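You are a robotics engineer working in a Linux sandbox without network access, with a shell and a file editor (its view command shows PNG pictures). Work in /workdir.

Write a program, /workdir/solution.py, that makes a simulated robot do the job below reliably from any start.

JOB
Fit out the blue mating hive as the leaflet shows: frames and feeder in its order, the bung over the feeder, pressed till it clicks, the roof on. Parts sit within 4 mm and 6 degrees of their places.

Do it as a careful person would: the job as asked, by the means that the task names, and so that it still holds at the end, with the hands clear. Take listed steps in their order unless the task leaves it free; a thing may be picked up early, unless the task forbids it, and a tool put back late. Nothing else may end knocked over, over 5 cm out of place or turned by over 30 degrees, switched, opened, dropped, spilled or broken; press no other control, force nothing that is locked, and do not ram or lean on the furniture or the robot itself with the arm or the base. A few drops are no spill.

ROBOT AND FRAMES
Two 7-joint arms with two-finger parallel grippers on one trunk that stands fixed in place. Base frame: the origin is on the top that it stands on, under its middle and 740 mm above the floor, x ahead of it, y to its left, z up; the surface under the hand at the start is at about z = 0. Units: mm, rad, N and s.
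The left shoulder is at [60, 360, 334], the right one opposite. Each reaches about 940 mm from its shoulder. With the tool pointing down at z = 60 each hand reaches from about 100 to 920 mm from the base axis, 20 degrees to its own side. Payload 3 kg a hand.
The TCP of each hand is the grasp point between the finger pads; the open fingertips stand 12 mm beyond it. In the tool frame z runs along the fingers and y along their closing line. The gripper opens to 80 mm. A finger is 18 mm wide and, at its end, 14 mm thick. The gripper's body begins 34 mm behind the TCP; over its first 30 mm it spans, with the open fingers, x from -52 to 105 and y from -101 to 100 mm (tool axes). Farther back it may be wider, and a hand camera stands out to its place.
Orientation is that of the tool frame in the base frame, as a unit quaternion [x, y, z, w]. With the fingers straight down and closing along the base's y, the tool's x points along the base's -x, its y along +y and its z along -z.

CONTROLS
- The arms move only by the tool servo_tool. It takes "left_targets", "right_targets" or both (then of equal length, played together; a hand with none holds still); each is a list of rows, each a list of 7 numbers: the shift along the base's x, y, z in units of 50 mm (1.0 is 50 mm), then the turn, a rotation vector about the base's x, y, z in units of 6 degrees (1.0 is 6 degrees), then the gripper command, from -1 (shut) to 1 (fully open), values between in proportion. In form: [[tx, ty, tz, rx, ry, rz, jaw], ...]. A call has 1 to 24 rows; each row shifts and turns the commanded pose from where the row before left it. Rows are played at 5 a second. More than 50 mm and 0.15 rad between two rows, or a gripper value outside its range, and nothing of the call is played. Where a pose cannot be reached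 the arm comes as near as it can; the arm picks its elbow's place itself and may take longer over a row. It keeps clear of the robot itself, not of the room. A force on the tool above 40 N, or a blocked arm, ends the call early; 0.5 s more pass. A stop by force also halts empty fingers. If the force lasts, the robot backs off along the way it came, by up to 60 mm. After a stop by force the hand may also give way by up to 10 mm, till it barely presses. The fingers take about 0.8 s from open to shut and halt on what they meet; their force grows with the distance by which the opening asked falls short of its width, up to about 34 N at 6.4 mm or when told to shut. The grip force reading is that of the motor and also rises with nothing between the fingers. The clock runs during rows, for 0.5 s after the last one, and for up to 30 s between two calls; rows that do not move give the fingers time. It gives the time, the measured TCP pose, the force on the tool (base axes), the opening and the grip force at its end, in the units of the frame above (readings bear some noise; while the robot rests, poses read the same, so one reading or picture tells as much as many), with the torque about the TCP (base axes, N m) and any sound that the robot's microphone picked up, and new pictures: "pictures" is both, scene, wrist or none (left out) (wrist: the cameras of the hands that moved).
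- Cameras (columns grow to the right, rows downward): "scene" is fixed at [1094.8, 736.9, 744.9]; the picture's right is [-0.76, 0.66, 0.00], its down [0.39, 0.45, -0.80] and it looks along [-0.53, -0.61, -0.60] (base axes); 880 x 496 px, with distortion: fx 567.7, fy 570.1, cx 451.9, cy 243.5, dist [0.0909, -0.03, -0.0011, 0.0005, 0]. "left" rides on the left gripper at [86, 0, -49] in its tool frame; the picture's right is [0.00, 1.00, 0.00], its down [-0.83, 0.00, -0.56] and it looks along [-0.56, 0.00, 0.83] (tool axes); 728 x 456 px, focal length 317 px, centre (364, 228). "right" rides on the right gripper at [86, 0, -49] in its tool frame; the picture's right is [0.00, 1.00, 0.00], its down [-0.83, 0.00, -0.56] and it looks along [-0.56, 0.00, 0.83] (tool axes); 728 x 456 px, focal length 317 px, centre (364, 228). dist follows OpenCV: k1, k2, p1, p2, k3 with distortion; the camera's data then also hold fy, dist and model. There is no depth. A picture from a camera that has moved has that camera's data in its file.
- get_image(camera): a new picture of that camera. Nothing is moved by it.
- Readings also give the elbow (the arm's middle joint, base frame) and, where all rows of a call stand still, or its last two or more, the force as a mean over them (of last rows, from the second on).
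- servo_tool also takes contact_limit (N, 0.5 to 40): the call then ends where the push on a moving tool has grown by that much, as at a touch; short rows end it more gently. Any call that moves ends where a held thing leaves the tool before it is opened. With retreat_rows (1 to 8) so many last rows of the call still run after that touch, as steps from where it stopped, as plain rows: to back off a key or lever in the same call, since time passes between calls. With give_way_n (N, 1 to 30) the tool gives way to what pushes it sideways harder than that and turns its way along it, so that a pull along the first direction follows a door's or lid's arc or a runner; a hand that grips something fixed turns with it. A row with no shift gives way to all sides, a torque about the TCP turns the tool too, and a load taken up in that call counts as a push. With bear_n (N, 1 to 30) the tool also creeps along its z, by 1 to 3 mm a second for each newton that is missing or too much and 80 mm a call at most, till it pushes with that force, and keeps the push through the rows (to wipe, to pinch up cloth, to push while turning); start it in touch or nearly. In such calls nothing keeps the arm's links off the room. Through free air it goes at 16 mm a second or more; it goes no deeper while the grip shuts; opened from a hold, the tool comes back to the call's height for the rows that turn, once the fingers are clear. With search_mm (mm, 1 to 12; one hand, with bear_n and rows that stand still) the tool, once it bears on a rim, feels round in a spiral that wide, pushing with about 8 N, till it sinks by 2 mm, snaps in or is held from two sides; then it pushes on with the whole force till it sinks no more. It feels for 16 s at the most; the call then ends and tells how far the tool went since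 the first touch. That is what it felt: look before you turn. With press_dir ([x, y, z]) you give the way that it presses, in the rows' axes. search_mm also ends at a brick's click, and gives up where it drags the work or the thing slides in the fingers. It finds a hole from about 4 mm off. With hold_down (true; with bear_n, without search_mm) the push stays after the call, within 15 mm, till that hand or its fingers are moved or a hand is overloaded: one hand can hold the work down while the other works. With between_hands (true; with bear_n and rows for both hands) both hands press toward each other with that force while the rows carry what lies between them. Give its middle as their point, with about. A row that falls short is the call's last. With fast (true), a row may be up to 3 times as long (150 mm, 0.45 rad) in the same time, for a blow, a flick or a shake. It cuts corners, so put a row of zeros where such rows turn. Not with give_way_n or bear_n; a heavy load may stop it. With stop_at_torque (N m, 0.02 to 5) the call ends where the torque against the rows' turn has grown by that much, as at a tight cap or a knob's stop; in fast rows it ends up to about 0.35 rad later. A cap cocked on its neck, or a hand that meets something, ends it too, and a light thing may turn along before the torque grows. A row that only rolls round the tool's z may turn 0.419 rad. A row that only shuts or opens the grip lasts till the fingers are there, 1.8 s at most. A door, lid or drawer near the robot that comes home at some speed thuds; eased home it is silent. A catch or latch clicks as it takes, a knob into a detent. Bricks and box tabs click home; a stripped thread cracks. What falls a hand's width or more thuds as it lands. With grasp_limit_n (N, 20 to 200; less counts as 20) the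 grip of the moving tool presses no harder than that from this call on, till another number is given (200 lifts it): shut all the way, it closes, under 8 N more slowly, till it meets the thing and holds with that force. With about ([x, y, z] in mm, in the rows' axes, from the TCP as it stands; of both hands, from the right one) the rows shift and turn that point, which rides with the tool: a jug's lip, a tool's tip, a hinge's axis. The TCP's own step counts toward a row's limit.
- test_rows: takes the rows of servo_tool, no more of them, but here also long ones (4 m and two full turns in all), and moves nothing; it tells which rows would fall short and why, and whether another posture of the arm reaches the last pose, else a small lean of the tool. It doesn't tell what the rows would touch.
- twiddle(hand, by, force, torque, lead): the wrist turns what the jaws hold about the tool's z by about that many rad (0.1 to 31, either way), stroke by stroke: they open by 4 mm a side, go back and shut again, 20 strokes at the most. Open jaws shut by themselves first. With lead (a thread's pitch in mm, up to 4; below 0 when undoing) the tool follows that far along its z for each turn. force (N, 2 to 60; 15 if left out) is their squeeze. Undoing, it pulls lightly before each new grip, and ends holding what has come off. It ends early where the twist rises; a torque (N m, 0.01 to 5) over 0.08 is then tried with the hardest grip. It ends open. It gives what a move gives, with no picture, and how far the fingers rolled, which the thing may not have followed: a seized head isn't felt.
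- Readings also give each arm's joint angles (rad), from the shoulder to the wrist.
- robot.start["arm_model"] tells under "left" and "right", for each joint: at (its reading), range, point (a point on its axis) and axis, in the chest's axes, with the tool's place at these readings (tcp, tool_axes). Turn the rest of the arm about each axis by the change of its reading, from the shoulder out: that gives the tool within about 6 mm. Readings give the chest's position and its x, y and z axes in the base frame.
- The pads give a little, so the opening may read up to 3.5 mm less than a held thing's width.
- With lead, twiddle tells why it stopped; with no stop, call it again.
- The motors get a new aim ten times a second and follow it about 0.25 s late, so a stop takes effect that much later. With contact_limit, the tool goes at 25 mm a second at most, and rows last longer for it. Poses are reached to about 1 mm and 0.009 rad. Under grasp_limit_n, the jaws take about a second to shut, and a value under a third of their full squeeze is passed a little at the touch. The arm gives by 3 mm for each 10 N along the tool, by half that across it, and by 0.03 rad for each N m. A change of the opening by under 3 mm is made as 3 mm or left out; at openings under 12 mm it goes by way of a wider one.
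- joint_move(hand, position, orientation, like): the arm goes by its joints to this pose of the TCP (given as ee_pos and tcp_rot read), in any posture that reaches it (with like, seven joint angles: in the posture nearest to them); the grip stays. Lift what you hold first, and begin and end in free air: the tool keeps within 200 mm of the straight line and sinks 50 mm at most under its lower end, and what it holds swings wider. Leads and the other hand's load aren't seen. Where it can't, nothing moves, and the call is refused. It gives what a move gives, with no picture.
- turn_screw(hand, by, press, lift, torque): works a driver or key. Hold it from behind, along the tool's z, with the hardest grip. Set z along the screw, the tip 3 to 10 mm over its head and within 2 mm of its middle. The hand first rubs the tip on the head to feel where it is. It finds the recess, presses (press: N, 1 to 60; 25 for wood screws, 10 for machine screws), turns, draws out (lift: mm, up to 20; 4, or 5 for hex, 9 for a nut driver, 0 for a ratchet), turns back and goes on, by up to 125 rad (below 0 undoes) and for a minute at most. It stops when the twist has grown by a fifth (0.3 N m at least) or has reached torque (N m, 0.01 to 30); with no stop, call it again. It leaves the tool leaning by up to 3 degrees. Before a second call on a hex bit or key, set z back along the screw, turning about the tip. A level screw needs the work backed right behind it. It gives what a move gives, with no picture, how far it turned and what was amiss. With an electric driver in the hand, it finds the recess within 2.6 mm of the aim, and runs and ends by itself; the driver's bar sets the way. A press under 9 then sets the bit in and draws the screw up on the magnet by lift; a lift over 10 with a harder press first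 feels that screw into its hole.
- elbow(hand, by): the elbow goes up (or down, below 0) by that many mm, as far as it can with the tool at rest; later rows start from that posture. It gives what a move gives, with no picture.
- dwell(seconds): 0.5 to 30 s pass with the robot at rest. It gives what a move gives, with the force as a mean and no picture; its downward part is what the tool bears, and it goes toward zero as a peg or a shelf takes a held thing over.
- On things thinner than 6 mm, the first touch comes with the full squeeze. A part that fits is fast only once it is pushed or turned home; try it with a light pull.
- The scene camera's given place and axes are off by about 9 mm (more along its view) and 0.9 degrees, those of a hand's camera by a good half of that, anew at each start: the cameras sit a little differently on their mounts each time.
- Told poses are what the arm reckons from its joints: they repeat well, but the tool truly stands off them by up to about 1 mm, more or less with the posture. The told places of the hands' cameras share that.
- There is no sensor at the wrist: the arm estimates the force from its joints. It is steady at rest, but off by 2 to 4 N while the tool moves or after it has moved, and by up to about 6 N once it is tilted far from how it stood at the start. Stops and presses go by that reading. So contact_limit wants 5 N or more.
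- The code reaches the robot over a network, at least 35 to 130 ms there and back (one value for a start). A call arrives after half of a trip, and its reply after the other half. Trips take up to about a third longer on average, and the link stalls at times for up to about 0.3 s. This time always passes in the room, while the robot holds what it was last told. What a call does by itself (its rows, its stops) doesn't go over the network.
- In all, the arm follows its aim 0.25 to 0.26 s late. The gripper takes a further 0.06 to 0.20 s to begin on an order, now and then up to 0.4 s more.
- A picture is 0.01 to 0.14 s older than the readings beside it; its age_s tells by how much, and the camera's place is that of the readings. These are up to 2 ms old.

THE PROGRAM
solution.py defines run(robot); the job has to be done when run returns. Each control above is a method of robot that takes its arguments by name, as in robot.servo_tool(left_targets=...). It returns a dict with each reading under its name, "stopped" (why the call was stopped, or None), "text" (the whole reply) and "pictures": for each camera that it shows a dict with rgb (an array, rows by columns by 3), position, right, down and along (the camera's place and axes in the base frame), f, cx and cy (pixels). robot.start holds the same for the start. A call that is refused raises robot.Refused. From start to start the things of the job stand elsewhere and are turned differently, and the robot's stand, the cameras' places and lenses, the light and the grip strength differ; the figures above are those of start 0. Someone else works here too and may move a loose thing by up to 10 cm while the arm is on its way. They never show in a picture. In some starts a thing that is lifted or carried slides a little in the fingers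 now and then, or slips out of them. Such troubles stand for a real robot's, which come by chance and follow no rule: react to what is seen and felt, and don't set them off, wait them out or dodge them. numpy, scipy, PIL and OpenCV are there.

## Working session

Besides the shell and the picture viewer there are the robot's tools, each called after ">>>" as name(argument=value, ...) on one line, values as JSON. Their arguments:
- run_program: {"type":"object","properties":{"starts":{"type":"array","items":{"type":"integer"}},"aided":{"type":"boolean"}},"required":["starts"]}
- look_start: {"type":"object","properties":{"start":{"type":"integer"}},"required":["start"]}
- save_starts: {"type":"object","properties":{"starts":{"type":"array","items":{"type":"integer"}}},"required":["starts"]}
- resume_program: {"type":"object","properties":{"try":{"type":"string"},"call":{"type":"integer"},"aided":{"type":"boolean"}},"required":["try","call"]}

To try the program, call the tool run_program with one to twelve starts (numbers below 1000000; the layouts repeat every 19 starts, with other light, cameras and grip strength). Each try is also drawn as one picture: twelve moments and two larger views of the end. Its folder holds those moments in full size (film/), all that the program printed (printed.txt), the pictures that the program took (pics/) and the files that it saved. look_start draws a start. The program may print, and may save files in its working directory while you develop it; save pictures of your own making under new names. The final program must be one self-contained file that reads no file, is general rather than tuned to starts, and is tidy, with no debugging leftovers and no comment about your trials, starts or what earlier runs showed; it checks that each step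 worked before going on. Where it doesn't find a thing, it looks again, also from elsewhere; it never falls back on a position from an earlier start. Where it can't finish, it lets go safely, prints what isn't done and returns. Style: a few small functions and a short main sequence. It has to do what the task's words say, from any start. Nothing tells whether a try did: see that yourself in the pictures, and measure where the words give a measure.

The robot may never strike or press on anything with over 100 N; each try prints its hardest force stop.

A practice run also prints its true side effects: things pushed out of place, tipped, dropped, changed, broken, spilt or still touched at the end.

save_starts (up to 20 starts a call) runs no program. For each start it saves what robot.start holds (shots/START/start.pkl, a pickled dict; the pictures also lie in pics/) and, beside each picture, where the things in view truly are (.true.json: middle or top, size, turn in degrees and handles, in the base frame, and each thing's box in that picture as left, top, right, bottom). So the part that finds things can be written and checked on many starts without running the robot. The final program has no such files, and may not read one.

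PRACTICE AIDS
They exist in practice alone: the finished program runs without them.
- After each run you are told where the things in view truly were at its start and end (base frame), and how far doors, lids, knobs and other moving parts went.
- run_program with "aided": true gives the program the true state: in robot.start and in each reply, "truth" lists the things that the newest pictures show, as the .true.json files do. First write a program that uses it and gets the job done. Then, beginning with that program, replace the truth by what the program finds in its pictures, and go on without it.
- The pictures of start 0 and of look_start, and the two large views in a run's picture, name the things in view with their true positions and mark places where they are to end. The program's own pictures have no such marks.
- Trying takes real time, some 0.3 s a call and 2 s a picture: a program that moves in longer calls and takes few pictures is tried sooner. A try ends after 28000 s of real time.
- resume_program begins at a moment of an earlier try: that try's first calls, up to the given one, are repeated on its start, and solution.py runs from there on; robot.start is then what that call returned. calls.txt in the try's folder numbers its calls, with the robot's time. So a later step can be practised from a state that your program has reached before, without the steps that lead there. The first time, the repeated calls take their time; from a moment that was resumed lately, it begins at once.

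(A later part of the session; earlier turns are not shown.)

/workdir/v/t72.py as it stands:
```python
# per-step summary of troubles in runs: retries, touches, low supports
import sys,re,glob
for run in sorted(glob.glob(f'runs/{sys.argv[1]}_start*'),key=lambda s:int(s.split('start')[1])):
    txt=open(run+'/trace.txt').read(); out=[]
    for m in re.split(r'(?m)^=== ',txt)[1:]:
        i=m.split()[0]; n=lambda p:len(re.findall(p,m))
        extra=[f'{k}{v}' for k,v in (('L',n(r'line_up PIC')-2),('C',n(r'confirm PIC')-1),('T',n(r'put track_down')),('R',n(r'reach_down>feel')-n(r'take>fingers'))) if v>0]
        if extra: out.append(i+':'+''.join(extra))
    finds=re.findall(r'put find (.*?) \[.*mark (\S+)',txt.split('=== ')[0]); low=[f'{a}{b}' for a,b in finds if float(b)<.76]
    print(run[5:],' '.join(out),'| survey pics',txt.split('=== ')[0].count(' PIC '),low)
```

>>> run_program(starts=[99,101,102,103,104,106,107,108,109,114,119,129])

```text
start 99: the program ran to its end; ended at 605 s after 266 calls; force stops 0; side effects: none; picture: runs/022_start99/film.png
truly, at the start (base frame, mm): hive body middle [383.0, 235.0, 79.0], turned 88.0 degrees; floor slide middle [639.0, 157.0, 21.0], turned 107.0 degrees; entrance block middle [606.0, 312.0, 20.0], turned 92.0 degrees; yellow wax frame middle [391.0, 500.0, 69.0], turned 91.0 degrees; brown comb frame middle [392.0, 420.0, 69.0], turned 91.0 degrees; brown comb frame middle [390.0, 580.0, 69.0], turned 91.0 degrees; yellow wax frame middle [389.0, 620.0, 69.0], turned 91.0 degrees; yellow wax frame middle [391.0, 460.0, 69.0], turned 91.0 degrees; frame feeder middle [390.0, 540.0, 69.0], turned 91.0 degrees; crown board middle [546.0, 569.0, 24.0], turned -87.0 degrees; queen cage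 middle [598.0, -153.0, 46.0], turned -56.0 degrees; hive roof middle [444.0, -260.0, 49.0], turned 94.0 degrees; cork bung middle [439.0, -51.0, 32.0], turned 94.0 degrees; right hive board middle [480.0, 522.0, 54.0], turned 91.0 degrees; front hive board middle [604.0, 214.0, 5.0], turned 92.0 degrees
truly, at the end (base frame, mm): hive body middle [382.0, 236.0, 79.0], turned 89.0 degrees; floor slide middle [409.0, 235.0, 31.0], turned 89.0 degrees; entrance block middle [458.0, 304.0, 54.0], turned 89.0 degrees; hive roof middle [373.0, 236.0, 184.0], turned 89.0 degrees
0@143 1@172 2@200 3@230 4@258 5@285 6@310 7@337 8@372 9@402 10@472 Trying again, as the roof has shifted in the fingers.
11@600

start 101: the program ran to its end; ended at 551 s after 245 calls; force stops 0; side effects: none; picture: runs/022_start101/film.png
truly, at the start (base frame, mm): hive body middle [412.0, 247.0, 79.0], turned 88.0 degrees; floor slide middle [608.0, 133.0, 21.0], turned 2.0 degrees; entrance block middle [629.0, 294.0, 20.0], turned -12.0 degrees; yellow wax frame middle [398.0, 549.0, 69.0], turned 95.0 degrees; brown comb frame middle [405.0, 469.0, 69.0], turned 95.0 degrees; brown comb frame middle [391.0, 629.0, 69.0], turned 95.0 degrees; yellow wax frame middle [387.0, 669.0, 69.0], turned 95.0 degrees; yellow wax frame middle [401.0, 509.0, 69.0], turned 95.0 degrees; frame feeder middle [394.0, 589.0, 69.0], turned 95.0 degrees; crown board middle [575.0, 585.0, 24.0], turned 95.0 degrees; queen cage middle [579.0, -30.0, 50.0], turned 95.0 degrees; hive roof middle [596.0, -260.0, 49.0], turned 128.0 degrees; cork bung middle [489.0, -37.0, 32.0], turned 95.0 degrees; front hive board middle [606.0, 179.0, 5.0], turned 92.0 degrees; right hive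 board middle [486.0, 577.0, 54.0], turned 95.0 degrees; hive leaflet middle [219.0, -68.0, 133.0], turned 88.0 degrees
truly, at the end (base frame, mm): hive body middle [410.0, 247.0, 79.0], turned 89.0 degrees; floor slide middle [437.0, 246.0, 31.0], turned 89.0 degrees; entrance block middle [486.0, 316.0, 54.0], turned 89.0 degrees; frame feeder middle [403.0, 337.0, 103.0], turned 89.0 degrees; crown board middle [402.0, 248.0, 164.0], turned 89.0 degrees; queen cage middle [401.0, 212.0, 142.0], turned 89.0 degrees; hive roof middle [401.0, 248.0, 184.0], turned 89.0 degrees; cork bung middle [403.0, 338.0, 162.0], turned 117.0 degrees
0@180 1@206 2@237 3@267 4@295 5@323 6@348 7@376 8@407 9@439 10@499 11@544

start 102: the program ran to its end; ended at 492 s after 237 calls; force stops 0; side effects: none; picture: runs/022_start102/film.png
truly, at the start (base frame, mm): hive body middle [389.0, 218.0, 79.0], turned 91.0 degrees; floor slide middle [619.0, 130.0, 21.0], turned 96.0 degrees; entrance block middle [671.0, 277.0, 20.0], turned -124.0 degrees; yellow wax frame middle [425.0, 494.0, 69.0], turned 101.0 degrees; brown comb frame middle [440.0, 415.0, 69.0], turned 101.0 degrees; brown comb frame middle [410.0, 572.0, 69.0], turned 101.0 degrees; yellow wax frame middle [402.0, 612.0, 69.0], turned 101.0 degrees; yellow wax frame middle [432.0, 455.0, 69.0], turned 101.0 degrees; frame feeder middle [417.0, 533.0, 69.0], turned 101.0 degrees; crown board middle [598.0, 547.0, 24.0], turned 101.0 degrees; queen cage middle [638.0, -107.0, 46.0], turned -90.0 degrees; hive roof middle [519.0, -253.0, 49.0], turned -24.0 degrees; cork bung middle [487.0, -61.0, 32.0], turned 80.0 degrees; right hive board middle [509.0, 530.0, 54.0], turned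 101.0 degrees; front hive board middle [599.0, 193.0, 5.0], turned 85.0 degrees; hive leaflet middle [213.0, -106.0, 133.0], turned 91.0 degrees
truly, at the end (base frame, mm): hive body middle [387.0, 218.0, 79.0], turned 92.0 degrees; floor slide middle [414.0, 219.0, 31.0], turned 92.0 degrees; entrance block middle [459.0, 291.0, 54.0], turned 92.0 degrees; hive roof middle [378.0, 219.0, 184.0], turned -88.0 degrees
0@134 1@161 2@190 3@216 4@243 5@270 6@297 7@328 8@356 9@386 10@445 11@488

start 103: the program ran to its end; ended at 522 s after 251 calls; force stops 0; side effects: none; picture: runs/022_start103/film.png
truly, at the start (base frame, mm): hive body middle [371.0, 250.0, 79.0], turned 92.0 degrees; floor slide middle [572.0, 193.0, 21.0], turned -3.0 degrees; entrance block middle [651.0, 331.0, 20.0], turned 83.0 degrees; yellow wax frame middle [349.0, 592.0, 69.0], turned 84.0 degrees; brown comb frame middle [340.0, 513.0, 69.0], turned 84.0 degrees; brown comb frame middle [357.0, 672.0, 69.0], turned 84.0 degrees; yellow wax frame middle [362.0, 712.0, 69.0], turned 84.0 degrees; yellow wax frame middle [344.0, 553.0, 69.0], turned 84.0 degrees; frame feeder middle [353.0, 632.0, 69.0], turned 84.0 degrees; crown board middle [530.0, 592.0, 24.0], turned 84.0 degrees; queen cage middle [604.0, 15.0, 46.0], turned 36.0 degrees; hive roof middle [487.0, -213.0, 49.0], turned 122.0 degrees; cork bung middle [451.0, -5.0, 32.0], turned 92.0 degrees; left hive board middle [495.0, -112.0, 33.0], turned 92.0 degrees; right hive board middle [440.0, 602.0, 54.0], turned 84.0 degrees; front hive board middle [575.0, 239.0, 5.0], turned 87.0 degrees
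truly, at the end (base frame, mm): hive body middle [369.0, 250.0, 79.0], turned 93.0 degrees; floor slide middle [396.0, 252.0, 31.0], turned 93.0 degrees; entrance block middle [440.0, 324.0, 54.0], turned 93.0 degrees; hive roof middle [360.0, 251.0, 184.0], turned 93.0 degrees; right hive board middle [440.0, 602.0, 54.0], turned 84.0 degrees
0@161 1@188 2@217 3@247 4@274 5@307 6@333 7@369 8@398 9@426 10@485 11@518

start 104: the program ran to its end; ended at 546 s after 262 calls; force stops 2, the hardest at 42 N; side effects: none; picture: runs/022_start104/film.png
truly, at the start (base frame, mm): hive body middle [397.0, 239.0, 79.0], turned 86.0 degrees; floor slide middle [597.0, 101.0, 21.0], turned -176.0 degrees; entrance block middle [645.0, 265.0, 20.0], turned 160.0 degrees; yellow wax frame middle [418.0, 510.0, 69.0], turned 89.0 degrees; brown comb frame middle [417.0, 430.0, 69.0], turned 89.0 degrees; brown comb frame middle [419.0, 590.0, 69.0], turned 89.0 degrees; yellow wax frame middle [420.0, 630.0, 69.0], turned 89.0 degrees; yellow wax frame middle [418.0, 470.0, 69.0], turned 89.0 degrees; frame feeder middle [419.0, 550.0, 69.0], turned 89.0 degrees; crown board middle [599.0, 528.0, 24.0], turned 89.0 degrees; queen cage middle [613.0, -69.0, 46.0], turned -14.0 degrees; hive roof middle [557.0, -217.0, 49.0], turned -172.0 degrees; cork bung middle [434.0, -76.0, 32.0], turned 100.0 degrees; right hive board middle [509.0, 529.0, 54.0], turned 89.0 degrees; front hive board middle [598.0, 168.0, 5.0], turned 91.0 degrees; left hive board middle [492.0, -176.0, 33.0], turned 100.0 degrees
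truly, at the end (base frame, mm): hive body middle [396.0, 239.0, 79.0], turned 86.0 degrees; floor slide middle [423.0, 238.0, 31.0], turned 86.0 degrees; entrance block middle [474.0, 305.0, 54.0], turned 86.0 degrees; hive roof middle [386.0, 239.0, 184.0], turned -94.0 degrees
0@190 1@216 2@247 3@276 4@302 5@328 6@355 7@387 8@416 9@445 10@505 11@541

start 106: the program ran to its end; ended at 684 s after 304 calls; force stops 0; side effects: none; picture: runs/022_start106/film.png
truly, at the start (base frame, mm): hive body middle [404.0, 12.0, 79.0], turned 91.0 degrees; floor slide middle [615.0, -55.0, 21.0], turned 1.0 degrees; entrance block middle [617.0, 89.0, 20.0], turned 91.0 degrees; yellow wax frame middle [391.0, 339.0, 69.0], turned 75.0 degrees; brown comb frame middle [371.0, 262.0, 69.0], turned 75.0 degrees; brown comb frame middle [412.0, 417.0, 69.0], turned 75.0 degrees; yellow wax frame middle [422.0, 455.0, 69.0], turned 75.0 degrees; yellow wax frame middle [381.0, 301.0, 69.0], turned 75.0 degrees; frame feeder middle [402.0, 378.0, 69.0], turned 75.0 degrees; crown board middle [571.0, 313.0, 24.0], turned 75.0 degrees; queen cage middle [645.0, -215.0, 46.0], turned -75.0 degrees; hive roof middle [474.0, -453.0, 49.0], turned -78.0 degrees; cork bung middle [473.0, -242.0, 32.0], turned 91.0 degrees; front hive board middle [614.0, -9.0, 5.0], turned 91.0 degrees; right hive board middle [483.0, 336.0, 54.0], turned 75.0 degrees; stone dish middle [420.0, 750.0, 146.0], turned 166.0 degrees
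truly, at the end (base frame, mm): hive body middle [404.0, 12.0, 79.0], turned 92.0 degrees; floor slide middle [431.0, 13.0, 31.0], turned 92.0 degrees; entrance block middle [476.0, 84.0, 54.0], turned 92.0 degrees; yellow wax frame middle [393.0, 66.0, 103.0], turned 92.0 degrees; frame feeder middle [392.0, 102.0, 103.0], turned 92.0 degrees; crown board middle [394.0, 11.0, 164.0], turned 92.0 degrees; queen cage middle [395.0, -25.0, 142.0], turned -88.0 degrees; hive roof middle [395.0, 13.0, 184.0], turned -88.0 degrees; cork bung middle [391.0, 101.0, 162.0], turned 120.0 degrees; new carrot seed tin middle [230.0, 730.0, 141.0], turned 106.0 degrees; stone dish middle [420.0, 750.0, 146.0], turned 166.0 degrees; new spinach seed tin middle [230.0, 782.0, 141.0], turned 88.0 degrees; new squash seed tin middle [230.0, 834.0, 141.0], turned 85.0 degrees
Trying again, as the right arm was held up.
Trying again, as the right arm was held up.
0@295 1@332 2@360 3@386 4@412 5@439 6@472 7@499 8@526 9@564 10@635 11@679

start 107: the program ran to its end; ended at 510 s after 252 calls; force stops 0; side effects: none; picture: runs/022_start107/film.png
truly, at the start (base frame, mm): hive body middle [405.0, 231.0, 79.0], turned 89.0 degrees; floor slide middle [600.0, 156.0, 21.0], turned 0.0 degrees; entrance block middle [605.0, 300.0, 20.0], turned 90.0 degrees; yellow wax frame middle [444.0, 504.0, 69.0], turned 90.0 degrees; brown comb frame middle [444.0, 424.0, 69.0], turned 90.0 degrees; brown comb frame middle [444.0, 584.0, 69.0], turned 90.0 degrees; yellow wax frame middle [444.0, 624.0, 69.0], turned 90.0 degrees; yellow wax frame middle [444.0, 464.0, 69.0], turned 90.0 degrees; frame feeder middle [444.0, 544.0, 69.0], turned 90.0 degrees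; crown board middle [624.0, 523.0, 24.0], turned 90.0 degrees; queen cage middle [662.0, 17.0, 46.0], turned -134.0 degrees; hive roof middle [567.0, -197.0, 49.0], turned 94.0 degrees; cork bung middle [496.0, -2.0, 32.0], turned 88.0 degrees; front hive board middle [600.0, 202.0, 5.0], turned 90.0 degrees; left hive board middle [532.0, -112.0, 33.0], turned 88.0 degrees; right hive board middle [534.0, 524.0, 54.0], turned 90.0 degrees
truly, at the end (base frame, mm): hive body middle [403.0, 231.0, 79.0], turned 90.0 degrees; floor slide middle [430.0, 231.0, 31.0], turned 90.0 degrees; entrance block middle [478.0, 301.0, 54.0], turned 90.0 degrees; hive roof middle [394.0, 231.0, 184.0], turned 90.0 degrees
0@179 1@205 2@233 3@256 4@286 5@313 6@338 7@361 8@389 9@417 10@474 11@506

start 108: the program ran to its end; ended at 541 s after 253 calls; force stops 0; side effects: none; picture: runs/022_start108/film.png
truly, at the start (base frame, mm): hive body middle [389.0, 241.0, 79.0], turned 89.0 degrees; floor slide middle [588.0, 121.0, 21.0], turned -5.0 degrees; entrance block middle [605.0, 264.0, 20.0], turned 85.0 degrees; yellow wax frame middle [300.0, 613.0, 69.0], turned 70.0 degrees; brown comb frame middle [272.0, 538.0, 69.0], turned 70.0 degrees; brown comb frame middle [328.0, 688.0, 69.0], turned 70.0 degrees; yellow wax frame middle [342.0, 725.0, 69.0], turned 70.0 degrees; yellow wax frame middle [286.0, 575.0, 69.0], turned 70.0 degrees; frame feeder middle [314.0, 650.0, 69.0], turned 70.0 degrees; crown board middle [514.0, 592.0, 24.0], turned -114.0 degrees; queen cage middle [641.0, -28.0, 46.0], turned 16.0 degrees; hive roof middle [546.0, -259.0, 49.0], turned 82.0 degrees; cork bung middle [458.0, -54.0, 32.0], turned 90.0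 degrees; right hive board middle [392.0, 600.0, 54.0], turned 70.0 degrees; left hive board middle [498.0, -163.0, 33.0], turned 90.0 degrees; front hive board middle [591.0, 167.0, 5.0], turned 85.0 degrees
truly, at the end (base frame, mm): hive body middle [387.0, 241.0, 79.0], turned 90.0 degrees; floor slide middle [414.0, 241.0, 31.0], turned 90.0 degrees; entrance block middle [462.0, 312.0, 54.0], turned 90.0 degrees; yellow wax frame middle [379.0, 295.0, 103.0], turned 90.0 degrees; frame feeder middle [378.0, 331.0, 103.0], turned 90.0 degrees; crown board middle [378.0, 242.0, 164.0], turned 90.0 degrees; queen cage middle [377.0, 206.0, 142.0], turned 90.0 degrees; hive roof middle [379.0, 242.0, 184.0], turned 90.0 degrees; cork bung middle [378.0, 332.0, 162.0], turned 61.0 degrees; right hive board middle [392.0, 600.0, 54.0], turned 70.0 degrees
0@182 1@208 2@236 3@266 4@293 5@320 6@347 7@374 8@404 9@432 10@489 11@534

start 109: the program ran to its end; ended at 537 s after 251 calls; force stops 0; side effects: none; picture: runs/022_start109/film.png
truly, at the start (base frame, mm): hive body middle [395.0, 238.0, 79.0], turned 91.0 degrees; floor slide middle [610.0, 171.0, 21.0], turned 7.0 degrees; entrance block middle [598.0, 314.0, 20.0], turned 97.0 degrees; yellow wax frame middle [401.0, 521.0, 69.0], turned 100.0 degrees; brown comb frame middle [415.0, 442.0, 69.0], turned 100.0 degrees; brown comb frame middle [388.0, 600.0, 69.0], turned 100.0 degrees; yellow wax frame middle [381.0, 639.0, 69.0], turned 100.0 degrees; yellow wax frame middle [408.0, 482.0, 69.0], turned 100.0 degrees; frame feeder middle [394.0, 560.0, 69.0], turned 100.0 degrees; crown board middle [575.0, 571.0, 24.0], turned 100.0 degrees; queen cage middle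 [643.0, 21.0, 46.0], turned 85.0 degrees; hive roof middle [507.0, -225.0, 49.0], turned -109.0 degrees; cork bung middle [480.0, 11.0, 32.0], turned 88.0 degrees; front hive board middle [604.0, 216.0, 5.0], turned 97.0 degrees; right hive board middle [486.0, 556.0, 54.0], turned 100.0 degrees; left hive board middle [517.0, -98.0, 33.0], turned 88.0 degrees
truly, at the end (base frame, mm): hive body middle [393.0, 238.0, 79.0], turned 92.0 degrees; floor slide middle [420.0, 239.0, 31.0], turned 92.0 degrees; entrance block middle [466.0, 310.0, 54.0], turned 92.0 degrees; hive roof middle [385.0, 237.0, 184.0], turned -88.0 degrees
0@173 1@201 2@232 3@262 4@292 5@323 6@349 7@382 8@413 9@444 10@496 11@532

start 114: the program ran to its end; ended at 570 s after 255 calls; force stops 0; side effects: none; picture: runs/022_start114/film.png
truly, at the start (base frame, mm): hive body middle [410.0, -4.0, 79.0], turned 90.0 degrees; floor slide middle [612.0, -42.0, 21.0], turned -97.0 degrees; entrance block middle [620.0, 115.0, 20.0], turned 1.0 degrees; yellow wax frame middle [431.0, 294.0, 69.0], turned 98.0 degrees; brown comb frame middle [441.0, 215.0, 69.0], turned 98.0 degrees; brown comb frame middle [420.0, 374.0, 69.0], turned 98.0 degrees; yellow wax frame middle [414.0, 413.0, 69.0], turned 98.0 degrees; yellow wax frame middle [436.0, 255.0, 69.0], turned 98.0 degrees; frame feeder middle [425.0, 334.0, 69.0], turned 98.0 degrees; crown board middle [601.0, 441.0, 24.0], turned 90.0 degrees; queen cage middle [628.0, -197.0, 46.0], turned -175.0 degrees; hive roof middle [536.0, -438.0, 49.0], turned -76.0 degrees; cork bung middle [488.0, -191.0, 32.0], turned 90.0 degrees; right hive board middle [517.0, 326.0, 54.0], turned 98.0 degrees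; front hive board middle [600.0, 2.0, 5.0], turned 90.0 degrees; stone dish middle [420.0, 750.0, 146.0], turned 166.0 degrees
truly, at the end (base frame, mm): hive body middle [409.0, -3.0, 79.0], turned 91.0 degrees; floor slide middle [436.0, -2.0, 31.0], turned 91.0 degrees; entrance block middle [483.0, 68.0, 54.0], turned 91.0 degrees; frame feeder middle [398.0, 86.0, 103.0], turned 91.0 degrees; crown board middle [400.0, -3.0, 164.0], turned 91.0 degrees; queen cage middle [400.0, -38.0, 142.0], turned -89.0 degrees; hive roof middle [400.0, -3.0, 184.0], turned -89.0 degrees; cork bung middle [398.0, 87.0, 162.0], turned 123.0 degrees; new carrot seed tin middle [230.0, 730.0, 141.0], turned 106.0 degrees; stone dish middle [420.0, 750.0, 146.0], turned 166.0 degrees; new spinach seed tin middle [230.0, 782.0, 141.0], turned 88.0 degrees; new squash seed tin middle [230.0, 834.0, 141.0], turned 85.0 degrees
0@160 1@199 2@243 3@273 4@310 5@341 6@371 7@401 8@432 9@470 10@518 11@564

start 119: the program ran to its end; ended at 593 s after 270 calls; force stops 0; side effects: none; picture: runs/022_start119/film.png
truly, at the start (base frame, mm): hive body middle [307.0, 277.0, 79.0], turned 179.0 degrees; floor slide middle [580.0, 168.0, 21.0], turned -10.0 degrees; entrance block middle [647.0, 302.0, 20.0], turned -157.0 degrees; yellow wax frame middle [401.0, 504.0, 69.0], turned 90.0 degrees; brown comb frame middle [400.0, 424.0, 69.0], turned 90.0 degrees; brown comb frame middle [401.0, 584.0, 69.0], turned 90.0 degrees; yellow wax frame middle [402.0, 624.0, 69.0], turned 90.0 degrees; yellow wax frame middle [401.0, 464.0, 69.0], turned 90.0 degrees; frame feeder middle [401.0, 544.0, 69.0], turned 90.0 degrees; crown board middle [603.0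, 520.0, 24.0], turned 96.0 degrees; queen cage middle [568.0, -49.0, 50.0], turned 93.0 degrees; hive roof middle [526.0, -203.0, 49.0], turned -177.0 degrees; cork bung middle [478.0, -54.0, 32.0], turned 93.0 degrees; right hive board middle [491.0, 523.0, 54.0], turned 90.0 degrees; left hive board middle [523.0, -159.0, 33.0], turned 93.0 degrees; front hive board middle [588.0, 213.0, 5.0], turned 80.0 degrees
truly, at the end (base frame, mm): hive body middle [383.0, 252.0, 79.0], turned 90.0 degrees; floor slide middle [410.0, 253.0, 31.0], turned 90.0 degrees; entrance block middle [456.0, 323.0, 54.0], turned 90.0 degrees; hive roof middle [374.0, 251.0, 184.0], turned -90.0 degrees
0@242 1@269 2@300 3@328 4@353 5@379 6@405 7@433 8@463 9@492 10@553 11@589

start 129: the program ran to its end; ended at 878 s after 353 calls; force stops 0; side effects: none; picture: runs/022_start129/film.png
truly, at the start (base frame, mm): hive body middle [320.0, 279.0, 79.0], turned -18.0 degrees; floor slide middle [588.0, 172.0, 21.0], turned -1.0 degrees; entrance block middle [675.0, 328.0, 19.0], turned 7.0 degrees; yellow wax frame middle [387.0, 541.0, 69.0], turned 94.0 degrees; brown comb frame middle [393.0, 462.0, 69.0], turned 94.0 degrees; brown comb frame middle [381.0, 621.0, 69.0], turned 94.0 degrees; yellow wax frame middle [378.0, 661.0, 69.0], turned 94.0 degrees; yellow wax frame middle [390.0, 502.0, 69.0], turned 94.0 degrees; frame feeder middle [384.0, 581.0, 69.0], turned 94.0 degrees; crown board middle [544.0, 636.0, 24.0], turned 94.0 degrees; queen cage middle [651.0, -33.0, 46.0], turned 175.0 degrees; hive roof middle [525.0, -257.0, 49.0], turned -61.0 degrees; cork bung middle [499.0, -45.0, 32.0], turned 87.0 degrees; right hive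 board middle [475.0, 568.0, 54.0], turned 94.0 degrees; left hive board middle [533.0, -155.0, 33.0], turned 87.0 degrees; hive leaflet middle [217.0, -89.0, 133.0], turned 97.0 degrees
truly, at the end (base frame, mm): hive body middle [383.0, 205.0, 79.0], turned 90.0 degrees; floor slide middle [410.0, 205.0, 31.0], turned 90.0 degrees; entrance block middle [457.0, 275.0, 54.0], turned 90.0 degrees; crown board middle [374.0, 206.0, 164.0], turned 90.0 degrees; queen cage middle [375.0, 170.0, 142.0], turned 90.0 degrees; hive roof middle [374.0, 206.0, 184.0], turned -90.0 degrees; cork bung middle [373.0, 296.0, 162.0], turned 49.0 degrees
0@278 Trying again, as the fingers missed the entrance block.
1@439 Trying again, as the yellow frame slipped out.
2@505 3@534 4@561 5@589 6@617 7@645 8@676 9@705 10@764 Trying again, as the roof slipped out.
Trying again, as the right arm was held up.
11@872
```

```bash
cd /workdir; python3 v/t72.py 022; grep -n "limit at" runs/022_start104/trace.txt | cut -c1-200; sed -n '/=== 0 /,/=== 1 /p' runs/022_start106/trace.txt | grep -v "along_bar\|rel \|line_up [a-z]* [0-9]" | cut -c1-330 | head -50
```

```text
022_start99 0:C1 11:L1C1T1 | survey pics 11 ['hive body0.74']
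022_start101 0:C2 | survey pics 9 []
022_start102 0:C1 7:L1 | survey pics 9 ['yellow frame0.74']
022_start103 0:C2 5:L1 7:L1 | survey pics 10 []
022_start104 0:C2 7:L1 | survey pics 13 []
022_start106 0:C2T1 6:L1 | survey pics 15 []
022_start107 0:C2 | survey pics 11 []
022_start108 0:C2 | survey pics 11 ['hive body0.72']
022_start109 0:C2 7:L1 | survey pics 10 []
022_start114 0:C1 | survey pics 10 []
022_start119 0:C3 | survey pics 11 []
022_start129 0:C3 1:C3T2 2:C1T1 11:C1T1 | survey pics 13 []
347:#172 t352 let_go>release>fingers l1  [390.1 294.1 149.9  -3.4   0.5   0.6] F [ 0.9 -1.9  0.2] w 18.0 {'stopped': 'stopped in row 1 (left hand): the force on the tool passed its limit at 40 N (the 
527:#241 t502 press l17  [393.5 329.4 171.2  26.1  -0.0  -0.0] F [0.9 1.3 0.9] w 32.4 {'stopped': 'stopped in row 7 (left hand): the force on the tool passed its limit at 42 N (the readings are from a
=== 0 floor slide from call 43
#44 t123 clear_front>refresh>look_down>send>park>travel r11 {'fast': True} [ 319.6 -602.4  450.6    2.1   -0.1   -0.1] F [ 0.9  0.5 -0.3] w 80.0 
#45 t126 clear_front>refresh>look_down>send>travel l12 {'fast': True} [594.1 358.8 449.7 -45.1   0.0  -0.3] F [-1.1  1.2 -1.0] w 80.0 
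#46 t127 clear_front>refresh>look_down>send>untwist l0 {'hand': 'left', 'position': [594.1, 358.8, 449.7], 'like': [0, 0, 0, 2.2, 0, 1, 0], 'orientation': [0.3837627161174433, 0.9234290356575979, -0.0019987641464450172, -0.0009993820732225086]} [594.1 359.1 449.9 -45.0   0.0  -0.3] F [-1.1  1.3 -1.1] w 80.0 
#47 t130 clear_front>refresh>look_down>send>travel l11 {'fast': True} [591.8 313.2 324.1  -0.1  30.2   0.1] F [-1.0  2.7 -0.8] w 80.0 
#48 clear_front>refresh>look_down PIC left
    put refresh crown board [570.4 313.2  10.0  75.3  -0.0  -0.0] mark 0.98
#49 t136 clear_front>shift>take>send>travel l20 {'fast': True} [ 632.6   89.7   84.3 -178.9   -0.3   -0.2] F [-1.3  2.0  0.2] w 32.2 
#50 clear_front>shift>take>confirm PIC left
    put confirm entrance block [611.7  89.6  10.6  91.3   0.0   0.9] mark 0.92
#51 t138 clear_front>shift>take><genexpr>>reach_down>move l2  [ 633.0   90.2   60.3 -178.7   -0.6    0.1] F [-0.7  1.4  0.3] w 32.2 
#52 t140 clear_front>shift>take><genexpr>>reach_down>feel l8 {'contact_limit': 9} [ 632.9   90.6   24.4 -178.4   -1.0   -0.1] F [-0.3  0.9  2.4] w 32.2 
#53 t141 clear_front>shift>take>fingers l1  [ 632.9   90.6   24.4 -178.4   -1.0   -0.1] F [-0.2  1.1  2.4] w 11.4 
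#54 t142 clear_front>shift>take l3  [ 633.4   89.9   48.4 -178.4   -1.0   -0.1] F [-1.2  0.1  0.0] w 11.3 
#55 t145 clear_front>shift>set_down>travel l9  [564.3 231.1  87.3 180.0  -0.3   0.2] F [-0.2  0.1 -1.9] w 11.3 
#56 t150 clear_front>shift>set_down>feel l23 {'contact_limit': 7} [ 564.7  231.2   33.0 -180.0   -0.1   -0.1] F [-0.1  1.2  1.6] w 11.3 {'stopped': "stopped in row 23 (left hand): the force on the tool changed by as much as was asked; the commanded pose now lies on the row's line, as far along as the tool got"}
#57 t151 clear_front>shift>set_down>let_go>release>fingers l1  [ 564.7  231.2   33.0 -180.0   -0.1   -0.1] F [0.0 1.3 1.3] w 32.3 
#58 t153 clear_front>shift>set_down>let_go>move l4  [ 564.3  231.6  103.0 -180.0   -0.1   -0.1] F [-0.2  1.8 -2.4] w 32.3 
#59 t164 make_ready>shift>take>send>travel l12 {'fast': True} [ 618.3 -134.3   82.6  -88.5    1.4    0.1] F [-0.3  1.7 -1.1] w 32.3 
#60 make_ready>shift>take>confirm PIC left
    put confirm floor slide [616.4 -96.5   9.9   1.3   0.0   0.6] mark 0.81
#61 t166 make_ready>shift>take><genexpr>>reach_down>move l2  [ 617.3 -131.0   59.0  -88.5    0.7    0.1] F [-1.1  0.6  0.6] w 32.3 
#62 t168 make_ready>shift>take><genexpr>>reach_down>feel l8 {'contact_limit': 9} [ 616.9 -132.3   23.3  -88.9    0.6    0.0] F [ 0.5 -0.4  1.5] w 32.3 
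#63 t170 make_ready>shift>take>fingers l1  [ 616.9 -132.3   23.4  -88.9    0.6    0.0] F [ 0.3 -0.2  1.2] w 12.0 
#64 t171 make_ready>shift>take l3  [ 617.2 -132.5   48.2  -89.0    0.6    0.0] F [ 0.3  0.7 -2.5] w 12.0 
#65 t173 make_ready>shift>set_down>travel l9  [655.1 -78.5  79.0 -59.8  -0.2  -0.1] F [-0.4  0.1 -0.6] w 12.0 
#66 t178 make_ready>shift>set_down>feel l23 {'contact_limit': 7} [654.5 -78.8  23.4 -59.7   0.7   0.0] F [-0.2  1.2  0.7] w 12.0 
#67 t180 make_ready>shift>set_down>let_go>release>fingers l1  [654.4 -78.8  23.4 -59.7   0.1   0.2] F [-0.4  0.8  0.8] w 32.0 
#68 t181 make_ready>shift>set_down>let_go>move l4  [654.9 -79.0  93.5 -59.7   0.1   0.2] F [-1.2  1.2 -1.5] w 32.0 
#69 t186 take>send>park>travel l19 {'fast': True} [319.9 603.0 450.2  -2.1  -0.1  -0.2] F [-0.6 -1.1 -0.7] w 32.0 
#70 t189 take>send>travel r12 {'fast': True} [ 552.5 -407.0  449.6   36.8    0.4    0.5] F [ 0.7 -0.2  0.2] w 32.4 {'stopped': 'stopped in row 9 (right hand): the arm was blocked; the commanded pose is now the measured one', 'the right upper arm leant on something, up to 14 N': ''}
#71 t192 refresh>look_down>send>park>travel r11 {'fast': True} [ 319.4 -602.6  450.2    1.9    0.3   -0.1] F [ 1.5 -0.1 -0.2] w 32.4 
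#72 t196 refresh>look_down>send>travel l11 {'fast': True} [558.5 360.0 450.3 -44.9  -0.1   0.0] F [-0.4  0.9 -1.0] w 79.6 
#73 t197 refresh>look_down>send>untwist l0 {'hand': 'left', 'position': [558.5, 360.0, 450.3], 'like': [0, 0, 0, 2.2, 0, 1, 0], 'orientation': [0.3820571218098851, 0.9241381689851671, 0.0, 0.0010001495335337305]} [558.3 360.4 450.7 -44.8  -0.3  -0.0] F [0.2 0.1 0.6] w 79.6 
#74 t200 refresh>look_down>send>travel l12 {'fast': True} [417.1  11.4 324.6  -0.4  30.3  -0.2] F [-1.3  2.5 -1.5] w 79.6 
#75 refresh>look_down PIC left
    put refresh hive body [395.5  11.8   0.0  91.3   0.0   0.0] mark 0.97
#76 t203 track_down>look_down>send>travel l9 {'fast': True} [585.8 -48.2 280.4  -0.0  14.9  -0.1] F [-2.0  0.6 -0.5] w 79.6 
#77 track_down>look_down PIC left
#78 t211 track_down>look_again>look_down>send>park>travel l18 {'fast': True} [320.1 601.3 449.4  -1.9   0.1   0.2] F [-0.6 -0.2  0.2] w 79.6 
#79 t214 track_down>look_again>look_down>send>travel r12 {'fast': True} [ 561.8 -399.6  449.7   37.8    0.2    0.5] F [-0.6 -0.8  0.4] w 80.0 {'stopped': 'stopped in row 10 (right hand): the arm was blocked; the commanded pose is now the measured one', 'the right upper arm leant on something, up to 13 N': ''}
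#80 t217 refresh>look_down>send>park>travel r11 {'fast': True} [ 318.9 -602.3  450.1    1.9    0.2   -0.1] F [ 2.3 -0.5  1.6] w 80.0 
#81 t220 refresh>look_down>send>travel l11 {'fast': True} [557.6 360.0 450.0 -44.8  -0.1   0.0] F [-0.5  1.2 -0.1] w 79.6 
#82 t221 refresh>look_down>send>untwist l0 {'hand': 'left', 'position': [557.6, 360.0, 450.0], 'like': [0, 0, 0, 2.2, 0, 1, 0], 'orientation': [0.38085016493434953, 0.9246362272028172, 0.0, 0.0009996067321111537]} [557.5 360.0 449.3 -44.8  -0.1   0.0] F [-0.3  1.3  0.7] w 79.6 
#83 t224 refresh>look_down>send>travel l12 {'fast': True} [416.2  11.5 325.6   0.2  29.9   0.2] F [-0.9  3.4 -1.4] w 79.6 
#84 refresh>look_down PIC left
    put refresh hive body [395.7  12.1   0.0  91.3  -0.0   0.0] mark 0.99
#85 t227 track_down>look_down>send>travel l9 {'fast': True} [587.2 -47.9 281.0  -0.3  15.1  -0.1] F [-2.1 -0.2  0.9] w 79.6 
#86 track_down>look_down PIC left
#87 t235 track_down>look_again>look_down>send>park>travel l18 {'fast': True} [319.1 602.1 449.7  -1.9   0.0   0.1] F [-0.4 -1.0 -0.8] w 79.6 
```

```bash
cd /workdir; grep -v -e ' grip ' -e ' seat ' -e ' down ' v/r1.txt | cut -c1-220
```

```text
== layout 200 10 ['hive [304. 272.] -178', 'slide [595. 136.] 65', 'cage [621.   3.] 50', 'roof [ 581. -246.] -7']
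Trying again, as the floor slide cannot be taken.
Trying again, as the floor slide cannot be taken.
Trying again, as the floor slide cannot be taken.
Stopped, as the floor slide cannot be taken. Not fitted: floor slide, entrance block, yellow frame, brown frame, brown frame, yellow frame, yellow frame, feeder, crown board, queen cage, bung, roof
END 200 sim 148 calls 51 pics 25 real 71 seated 0 warn 0
== layout 201 11 ['hive [316.  69.] -6', 'slide [601. -82.] -144', 'block [597.  65.] 78', 'cage [ 672. -301.] 54']
   MOCK t=84 !!load hits hive leaflet
END 201 sim 456 calls 202 pics 64 real 129 seated 12 warn 1
== layout 202 12 ['hive [352. 281.] 160', 'slide [604. 158.] -93', 'block [593. 311.] 116', 'roof [ 589. -210.] 8']
   MOCK t=69 !!load hits hive brown
   MOCK t=69 !!load hits hive rack
   MOCK t=69 !!load hits hive brown
   MOCK t=69 !!load hits hive rack
   MOCK t=69 !!load hits hive brown
   MOCK t=69 !!load hits hive rack
   MOCK t=69 !!load hits hive brown
   MOCK t=69 !!load hits hive rack
   MOCK t=70 !!load hits hive brown
   MOCK t=70 !!load hits hive rack
   MOCK t=70 !!load hits hive brown
   MOCK t=70 !!load hits hive rack
   MOCK t=71 !!load hits hive brown
   MOCK t=71 !!load hits hive rack
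   MOCK t=71 !!load hits hive brown
   MOCK t=71 !!load hits hive rack
   MOCK t=71 !!load hits hive brown
   MOCK t=71 !!load hits hive rack
   MOCK t=71 !!load hits hive brown
   MOCK t=71 !!load hits hive rack
   MOCK t=71 !!load hits hive brown
   MOCK t=71 !!load hits hive rack
   MOCK t=72 !!load hits hive brown
   MOCK t=72 !!load hits hive rack
   MOCK t=72 !!load hits hive brown
   MOCK t=72 !!load hits hive rack
   MOCK t=72 !!load hits hive brown
   MOCK t=72 !!load hits hive rack
   MOCK t=72 !!load hits hive brown
   MOCK t=72 !!load hits hive rack
   MOCK t=73 !!load hits hive brown
   MOCK t=73 !!load hits hive rack
Trying again, as the floor slide cannot be taken.
   MOCK t=139 !!load hits hive brown
   MOCK t=139 !!load hits hive rack
   MOCK t=139 !!load hits hive brown
   MOCK t=139 !!load hits hive rack
   MOCK t=139 !!load hits hive brown
   MOCK t=139 !!load hits hive rack
   MOCK t=140 !!load hits hive brown
   MOCK t=140 !!load hits hive rack
   MOCK t=140 !!load hits hive brown
   MOCK t=140 !!load hits hive rack
   MOCK t=141 !!load hits hive brown
   MOCK t=141 !!load hits hive rack
   MOCK t=142 !!load hits hive brown
   MOCK t=142 !!load hits hive rack
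   MOCK t=142 !!load hits hive brown
   MOCK t=142 !!load hits hive rack
   MOCK t=142 !!load hits hive brown
   MOCK t=142 !!load hits hive rack
   MOCK t=143 !!load hits hive brown
   MOCK t=143 !!load hits hive rack
   MOCK t=143 !!load hits hive brown
   MOCK t=143 !!load hits hive rack
   MOCK t=143 !!load hits hive brown
   MOCK t=143 !!load hits hive rack
   MOCK t=143 !!load hits hive brown
   MOCK t=143 !!load hits hive rack
   MOCK t=144 !!load hits hive brown
   MOCK t=144 !!load hits hive rack
   MOCK t=144 !!load hits hive brown
   MOCK t=144 !!load hits hive rack
   MOCK t=144 !!load hits hive brown
   MOCK t=144 !!load hits hive rack
   MOCK t=144 !!load hits hive brown
   MOCK t=144 !!load hits hive rack
   MOCK t=144 !!load hits hive brown
   MOCK t=144 !!load hits hive rack
   MOCK t=145 !!load hits hive brown
   MOCK t=145 !!load hits hive rack
   MOCK t=145 !!load hits hive brown
   MOCK t=145 !!load hits hive rack
   MOCK t=146 !!load hits hive brown
   MOCK t=146 !!load hits hive rack
Trying again, as the floor slide cannot be taken.
   MOCK t=211 !!load hits hive brown
   MOCK t=211 !!load hits hive rack
   MOCK t=211 !!load hits hive brown
   MOCK t=211 !!load hits hive rack
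   MOCK t=211 !!load hits hive brown
   MOCK t=211 !!load hits hive rack
   MOCK t=212 !!load hits hive brown
   MOCK t=212 !!load hits hive rack
   MOCK t=212 !!load hits hive brown
   MOCK t=212 !!load hits hive rack
   MOCK t=213 !!load hits hive brown
   MOCK t=213 !!load hits hive rack
   MOCK t=213 !!load hits hive brown
   MOCK t=213 !!load hits hive rack
   MOCK t=214 !!load hits hive brown
   MOCK t=214 !!load hits hive rack
   MOCK t=214 !!load hits hive brown
   MOCK t=214 !!load hits hive rack
   MOCK t=215 !!load hits hive brown
   MOCK t=215 !!load hits hive rack
   MOCK t=215 !!load hits hive brown
   MOCK t=215 !!load hits hive rack
   MOCK t=215 !!load hits hive brown
   MOCK t=215 !!load hits hive rack
   MOCK t=215 !!load hits hive brown
   MOCK t=215 !!load hits hive rack
   MOCK t=215 !!load hits hive brown
   MOCK t=215 !!load hits hive rack
   MOCK t=216 !!load hits hive brown
   MOCK t=216 !!load hits hive rack
   MOCK t=216 !!load hits hive brown
   MOCK t=216 !!load hits hive rack
   MOCK t=216 !!load hits hive brown
   MOCK t=216 !!load hits hive rack
   MOCK t=216 !!load hits hive brown
   MOCK t=216 !!load hits hive rack
   MOCK t=216 !!load hits hive brown
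   MOCK t=216 !!load hits hive rack
   MOCK t=217 !!load hits hive brown
   MOCK t=217 !!load hits hive rack
   MOCK t=217 !!load hits hive brown
   MOCK t=217 !!load hits hive rack
Trying again, as the floor slide cannot be taken.
   MOCK t=282 !!load hits hive brown
   MOCK t=282 !!load hits hive rack
   MOCK t=283 !!load hits hive brown
   MOCK t=283 !!load hits hive rack
   MOCK t=283 !!load hits hive brown
   MOCK t=283 !!load hits hive rack
   MOCK t=284 !!load hits hive brown
   MOCK t=284 !!load hits hive rack
   MOCK t=284 !!load hits hive brown
   MOCK t=284 !!load hits hive rack
   MOCK t=284 !!arms near
   MOCK t=285 !!load hits hive brown
   MOCK t=285 !!load hits hive yellow
   MOCK t=285 !!load hits hive rack
   MOCK t=285 !!load hits hive brown
   MOCK t=285 !!load hits hive yellow
   MOCK t=285 !!load hits hive rack
   MOCK t=285 !!load hits hive brown
   MOCK t=285 !!load hits hive yellow
   MOCK t=285 !!load hits hive rack
   MOCK t=285 !!load hits hive brown
   MOCK t=285 !!load hits hive yellow
   MOCK t=285 !!load hits hive rack
   MOCK t=286 !!load hits hive brown
   MOCK t=286 !!load hits hive yellow
   MOCK t=286 !!load hits hive rack
   MOCK t=286 !!load hits hive brown
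   MOCK t=286 !!load hits hive yellow
   MOCK t=286 !!load hits hive rack
   MOCK t=287 !!load hits hive brown
   MOCK t=287 !!load hits hive yellow
   MOCK t=287 !!load hits hive rack
   MOCK t=287 !!load hits hive brown
   MOCK t=287 !!load hits hive yellow
   MOCK t=287 !!load hits hive rack
   MOCK t=287 !!load hits hive brown
   MOCK t=287 !!load hits hive yellow
   MOCK t=287 !!load hits hive rack
   MOCK t=287 !!load hits hive brown
   MOCK t=287 !!load hits hive yellow
   MOCK t=287 !!load hits hive rack
   MOCK t=287 !!load hits hive brown
   MOCK t=287 !!load hits hive yellow
   MOCK t=287 !!load hits hive rack
   MOCK t=288 !!load hits hive brown
   MOCK t=288 !!load hits hive yellow
   MOCK t=288 !!load hits hive rack
   MOCK t=288 !!load hits hive brown
   MOCK t=288 !!load hits hive yellow
   MOCK t=288 !!load hits hive rack
   MOCK t=288 !!load hits hive brown
   MOCK t=288 !!load hits hive yellow
   MOCK t=288 !!load hits hive rack
   MOCK t=288 !!load hits hive brown
   MOCK t=288 !!load hits hive yellow
   MOCK t=288 !!load hits hive rack
   MOCK t=289 !!load hits hive brown
   MOCK t=289 !!load hits hive yellow
   MOCK t=289 !!load hits hive rack
   MOCK t=368 !!load hits hive brown
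   MOCK t=368 !!load hits hive yellow
   MOCK t=368 !!load hits hive rack
   MOCK t=368 !!load hits hive brown
   MOCK t=368 !!load hits hive yellow
   MOCK t=368 !!load hits hive rack
   MOCK t=369 !!load hits hive brown
   MOCK t=369 !!load hits hive yellow
   MOCK t=369 !!load hits hive rack
   MOCK t=369 !!load hits hive brown
   MOCK t=369 !!load hits hive yellow
   MOCK t=369 !!load hits hive rack
   MOCK t=370 !!load hits hive brown
   MOCK t=370 !!load hits hive yellow
   MOCK t=370 !!load hits hive rack
   MOCK t=370 !!arms near
Trying again, as the brown frame cannot be taken.
Trying again, as the brown frame cannot be taken.
Trying again, as the brown frame cannot be taken.
Stopped, as the brown frame cannot be taken. Not fitted: brown frame, yellow frame, yellow frame, feeder, crown board, queen cage, bung, roof
END 202 sim 518 calls 214 pics 72 real 250 seated 4 warn 191
== layout 203 13 ['hive [353. 227.] 177', 'slide [572. 104.] -147', 'roof [ 530. -272.] 101']
   MOCK t=403 !!arms near
END 203 sim 433 calls 197 pics 64 real 187 seated 12 warn 1
== layout 204 14 ['hive [315. 285.] 159', 'slide [619. 158.] -62', 'crown [575. 593.] -72', 'cage [629. -60.] -126', 'roof [ 495. -263.] -103']
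   MOCK t=57 !!arms near
   MOCK t=105 !!load hits hive rack
Trying again, as the floor slide cannot be taken.
Trying again, as the floor slide cannot be taken.
Trying again, as the floor slide cannot be taken.
Stopped, as the floor slide cannot be taken. Not fitted: floor slide, entrance block, yellow frame, brown frame, brown frame, yellow frame, yellow frame, feeder, crown board, queen cage, bung, roof
END 204 sim 173 calls 59 pics 29 real 139 seated 0 warn 2
== layout 205 15 ['slide [609. 149.] 114', 'block [629. 351.] -106', 'cage [ 614. -116.] -138']
   MOCK t=34 !!arms near
END 205 sim 423 calls 192 pics 65 real 141 seated 12 warn 1
== layout 206 16 ['hive [317.  40.] 14', 'slide [627. -35.] -103', 'block [633. 137.] 62', 'roof [ 492. -397.] -9']
   MOCK t=78 !!load hits hive rack
   MOCK t=180 !!hand hits rack
   MOCK t=182 !!hand hits rack
Trying again, as the brown frame cannot be taken.
Trying again, as the brown frame cannot be taken.
Trying again, as the brown frame cannot be taken.
Stopped, as the brown frame cannot be taken. Not fitted: brown frame, yellow frame, yellow frame, feeder, crown board, queen cage, bung, roof
END 206 sim 258 calls 112 pics 42 real 93 seated 4 warn 3
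== layout 207 17 ['hive [313.  33.] -35', 'crown [613. 494.] -83', 'roof [ 495. -418.] -19']
   MOCK t=72 !!load hits hive leaflet
   MOCK t=346 !!load hits crown hive
END 207 sim 457 calls 202 pics 63 real 164 seated 12 warn 2
== layout 208 18 ['hive [321. 333.] 165', 'block [530. 272.] -171', 'crown [552. 664.] -74', 'roof [ 593. -232.] -164']
   MOCK t=17 !!arms near
   MOCK t=65 !!load hits hive brown
   MOCK t=65 !!load hits hive rack
   MOCK t=66 !!load hits hive brown
   MOCK t=66 !!load hits hive rack
   MOCK t=66 !!load hits hive brown
   MOCK t=66 !!load hits hive rack
   MOCK t=66 !!load hits hive brown
   MOCK t=66 !!load hits hive rack
   MOCK t=67 !!load hits hive brown
   MOCK t=67 !!load hits hive rack
   MOCK t=67 !!load hits hive brown
   MOCK t=67 !!load hits hive rack
   MOCK t=67 !!load hits hive brown
   MOCK t=67 !!load hits hive rack
   MOCK t=67 !!load hits hive brown
   MOCK t=67 !!load hits hive rack
   MOCK t=68 !!load hits hive brown
   MOCK t=68 !!load hits hive rack
   MOCK t=98 !!hand hits block
Trying again, as the fingers missed the entrance block.
Trying again, as the entrance block cannot be taken.
Trying again, as the entrance block cannot be taken.
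Trying again, as the entrance block cannot be taken.
Stopped, as the entrance block cannot be taken. Not fitted: floor slide, entrance block, yellow frame, brown frame, brown frame, yellow frame, yellow frame, feeder, crown board, queen cage, bung, roof
END 208 sim 163 calls 54 pics 33 real 129 seated 0 warn 20
== layout 209 0 ['block [586. 133.] 170', 'crown [588. 459.] 93', 'roof [ 582. -453.] -74']
END 209 sim 418 calls 186 pics 58 real 94 seated 12 warn 0
== layout 210 1 ['hive [321. 248.] 172', 'block [568. 316.] -63', 'roof [ 620. -261.] -177']
END 210 sim 419 calls 193 pics 64 real 211 seated 12 warn 0
== layout 211 2 ['hive [324. -41.] -14', 'slide [ 620. -168.] -141', 'block [581.   4.] 14', 'roof [ 511. -518.] 13']
Trying again, as the brown frame cannot be taken.
   MOCK t=221 !!hand hits hive
   MOCK t=224 !!hand hits hive
END 211 sim 435 calls 198 pics 66 real 256 seated 12 warn 2
== layout 212 3 ['hive [327. 241.] 149', 'block [597. 318.] -50', 'cage [619. -20.] 160', 'roof [ 550. -216.] -13']
END 212 sim 429 calls 196 pics 65 real 207 seated 12 warn 0
== layout 213 4 ['hive [340. 228.] 180', 'slide [647. 161.] 155', 'block [662. 294.] -28', 'crown [555. 554.] 86', 'cage [ 618. -165.] -9', 'roof [ 502. -282.] -39']
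END 213 sim 418 calls 192 pics 63 real 158 seated 12 warn 0
== layout 214 5 ['block [615. 317.] -105', 'roof [ 508. -207.] -12']
END 214 sim 426 calls 195 pics 63 real 268 seated 12 warn 0
== layout 215 6 ['hive [329. 266.] 165', 'slide [594. 131.] -177', 'block [632. 292.] 25', 'roof [ 614. -251.] 131']
END 215 sim 423 calls 195 pics 63 real 305 seated 12 warn 0
== layout 216 7 ['hive [303. 258.] 137', 'slide [623. 118.] 111', 'block [657. 304.] 120', 'cage [659. -99.] -117', 'roof [ 503. -263.] -1']
END 216 sim 401 calls 185 pics 63 real 222 seated 12 warn 0
== layout 217 8 ['hive [342. 310.] -20', 'block [642. 359.] 167']
   MOCK t=17 !!arms near
END 217 sim 402 calls 189 pics 63 real 279 seated 12 warn 1
== layout 218 9 ['hive [334. 253.] 25', 'slide [616. 108.] -73', 'crown [597. 520.] 78', 'cage [646. -44.] 51', 'roof [ 612. -246.] 67']
END 218 sim 439 calls 197 pics 64 real 259 seated 12 warn 0
== layout 219 10 ['hive [336. 255.] 150', 'block [584. 305.] -2', 'crown [587. 510.] -84', 'cage [655.  17.] 55', 'roof [ 573. -228.] 173']
   MOCK t=97 !!hand hits block
Trying again, as the fingers missed the entrance block.
Trying again, as the floor slide cannot be taken.
Trying again, as the floor slide cannot be taken.
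Trying again, as the floor slide cannot be taken.
Stopped, as the floor slide cannot be taken. Not fitted: floor slide, entrance block, yellow frame, brown frame, brown frame, yellow frame, yellow frame, feeder, crown board, queen cage, bung, roof
END 219 sim 178 calls 61 pics 31 real 224 seated 0 warn 1
== layout 220 11 ['hive [344.  70.] -176', 'slide [641. -64.] -52', 'cage [ 666. -305.] -147']
END 220 sim 466 calls 204 pics 64 real 216 seated 12 warn 0
== layout 221 12 ['slide [578. 145.] -109', 'block [655. 295.] 48', 'crown [622. 571.] 88', 'roof [ 592. -208.] -178']
Trying again, as the floor slide cannot be taken.
Trying again, as the floor slide cannot be taken.
Trying again, as the floor slide cannot be taken.
Stopped, as the floor slide cannot be taken. Not fitted: floor slide, entrance block, yellow frame, brown frame, brown frame, yellow frame, yellow frame, feeder, crown board, queen cage, bung, roof
END 221 sim 90 calls 32 pics 20 real 86 seated 0 warn 0
== layout 222 13 ['hive [351. 208.] 176', 'slide [616.  95.] 86', 'block [619. 268.] -44', 'roof [ 526. -267.] -23']
END 222 sim 407 calls 186 pics 64 real 184 seated 12 warn 0
== layout 223 14 ['hive [334. 288.] -32', 'slide [638. 151.] 71', 'cage [664. -67.] 67']
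```

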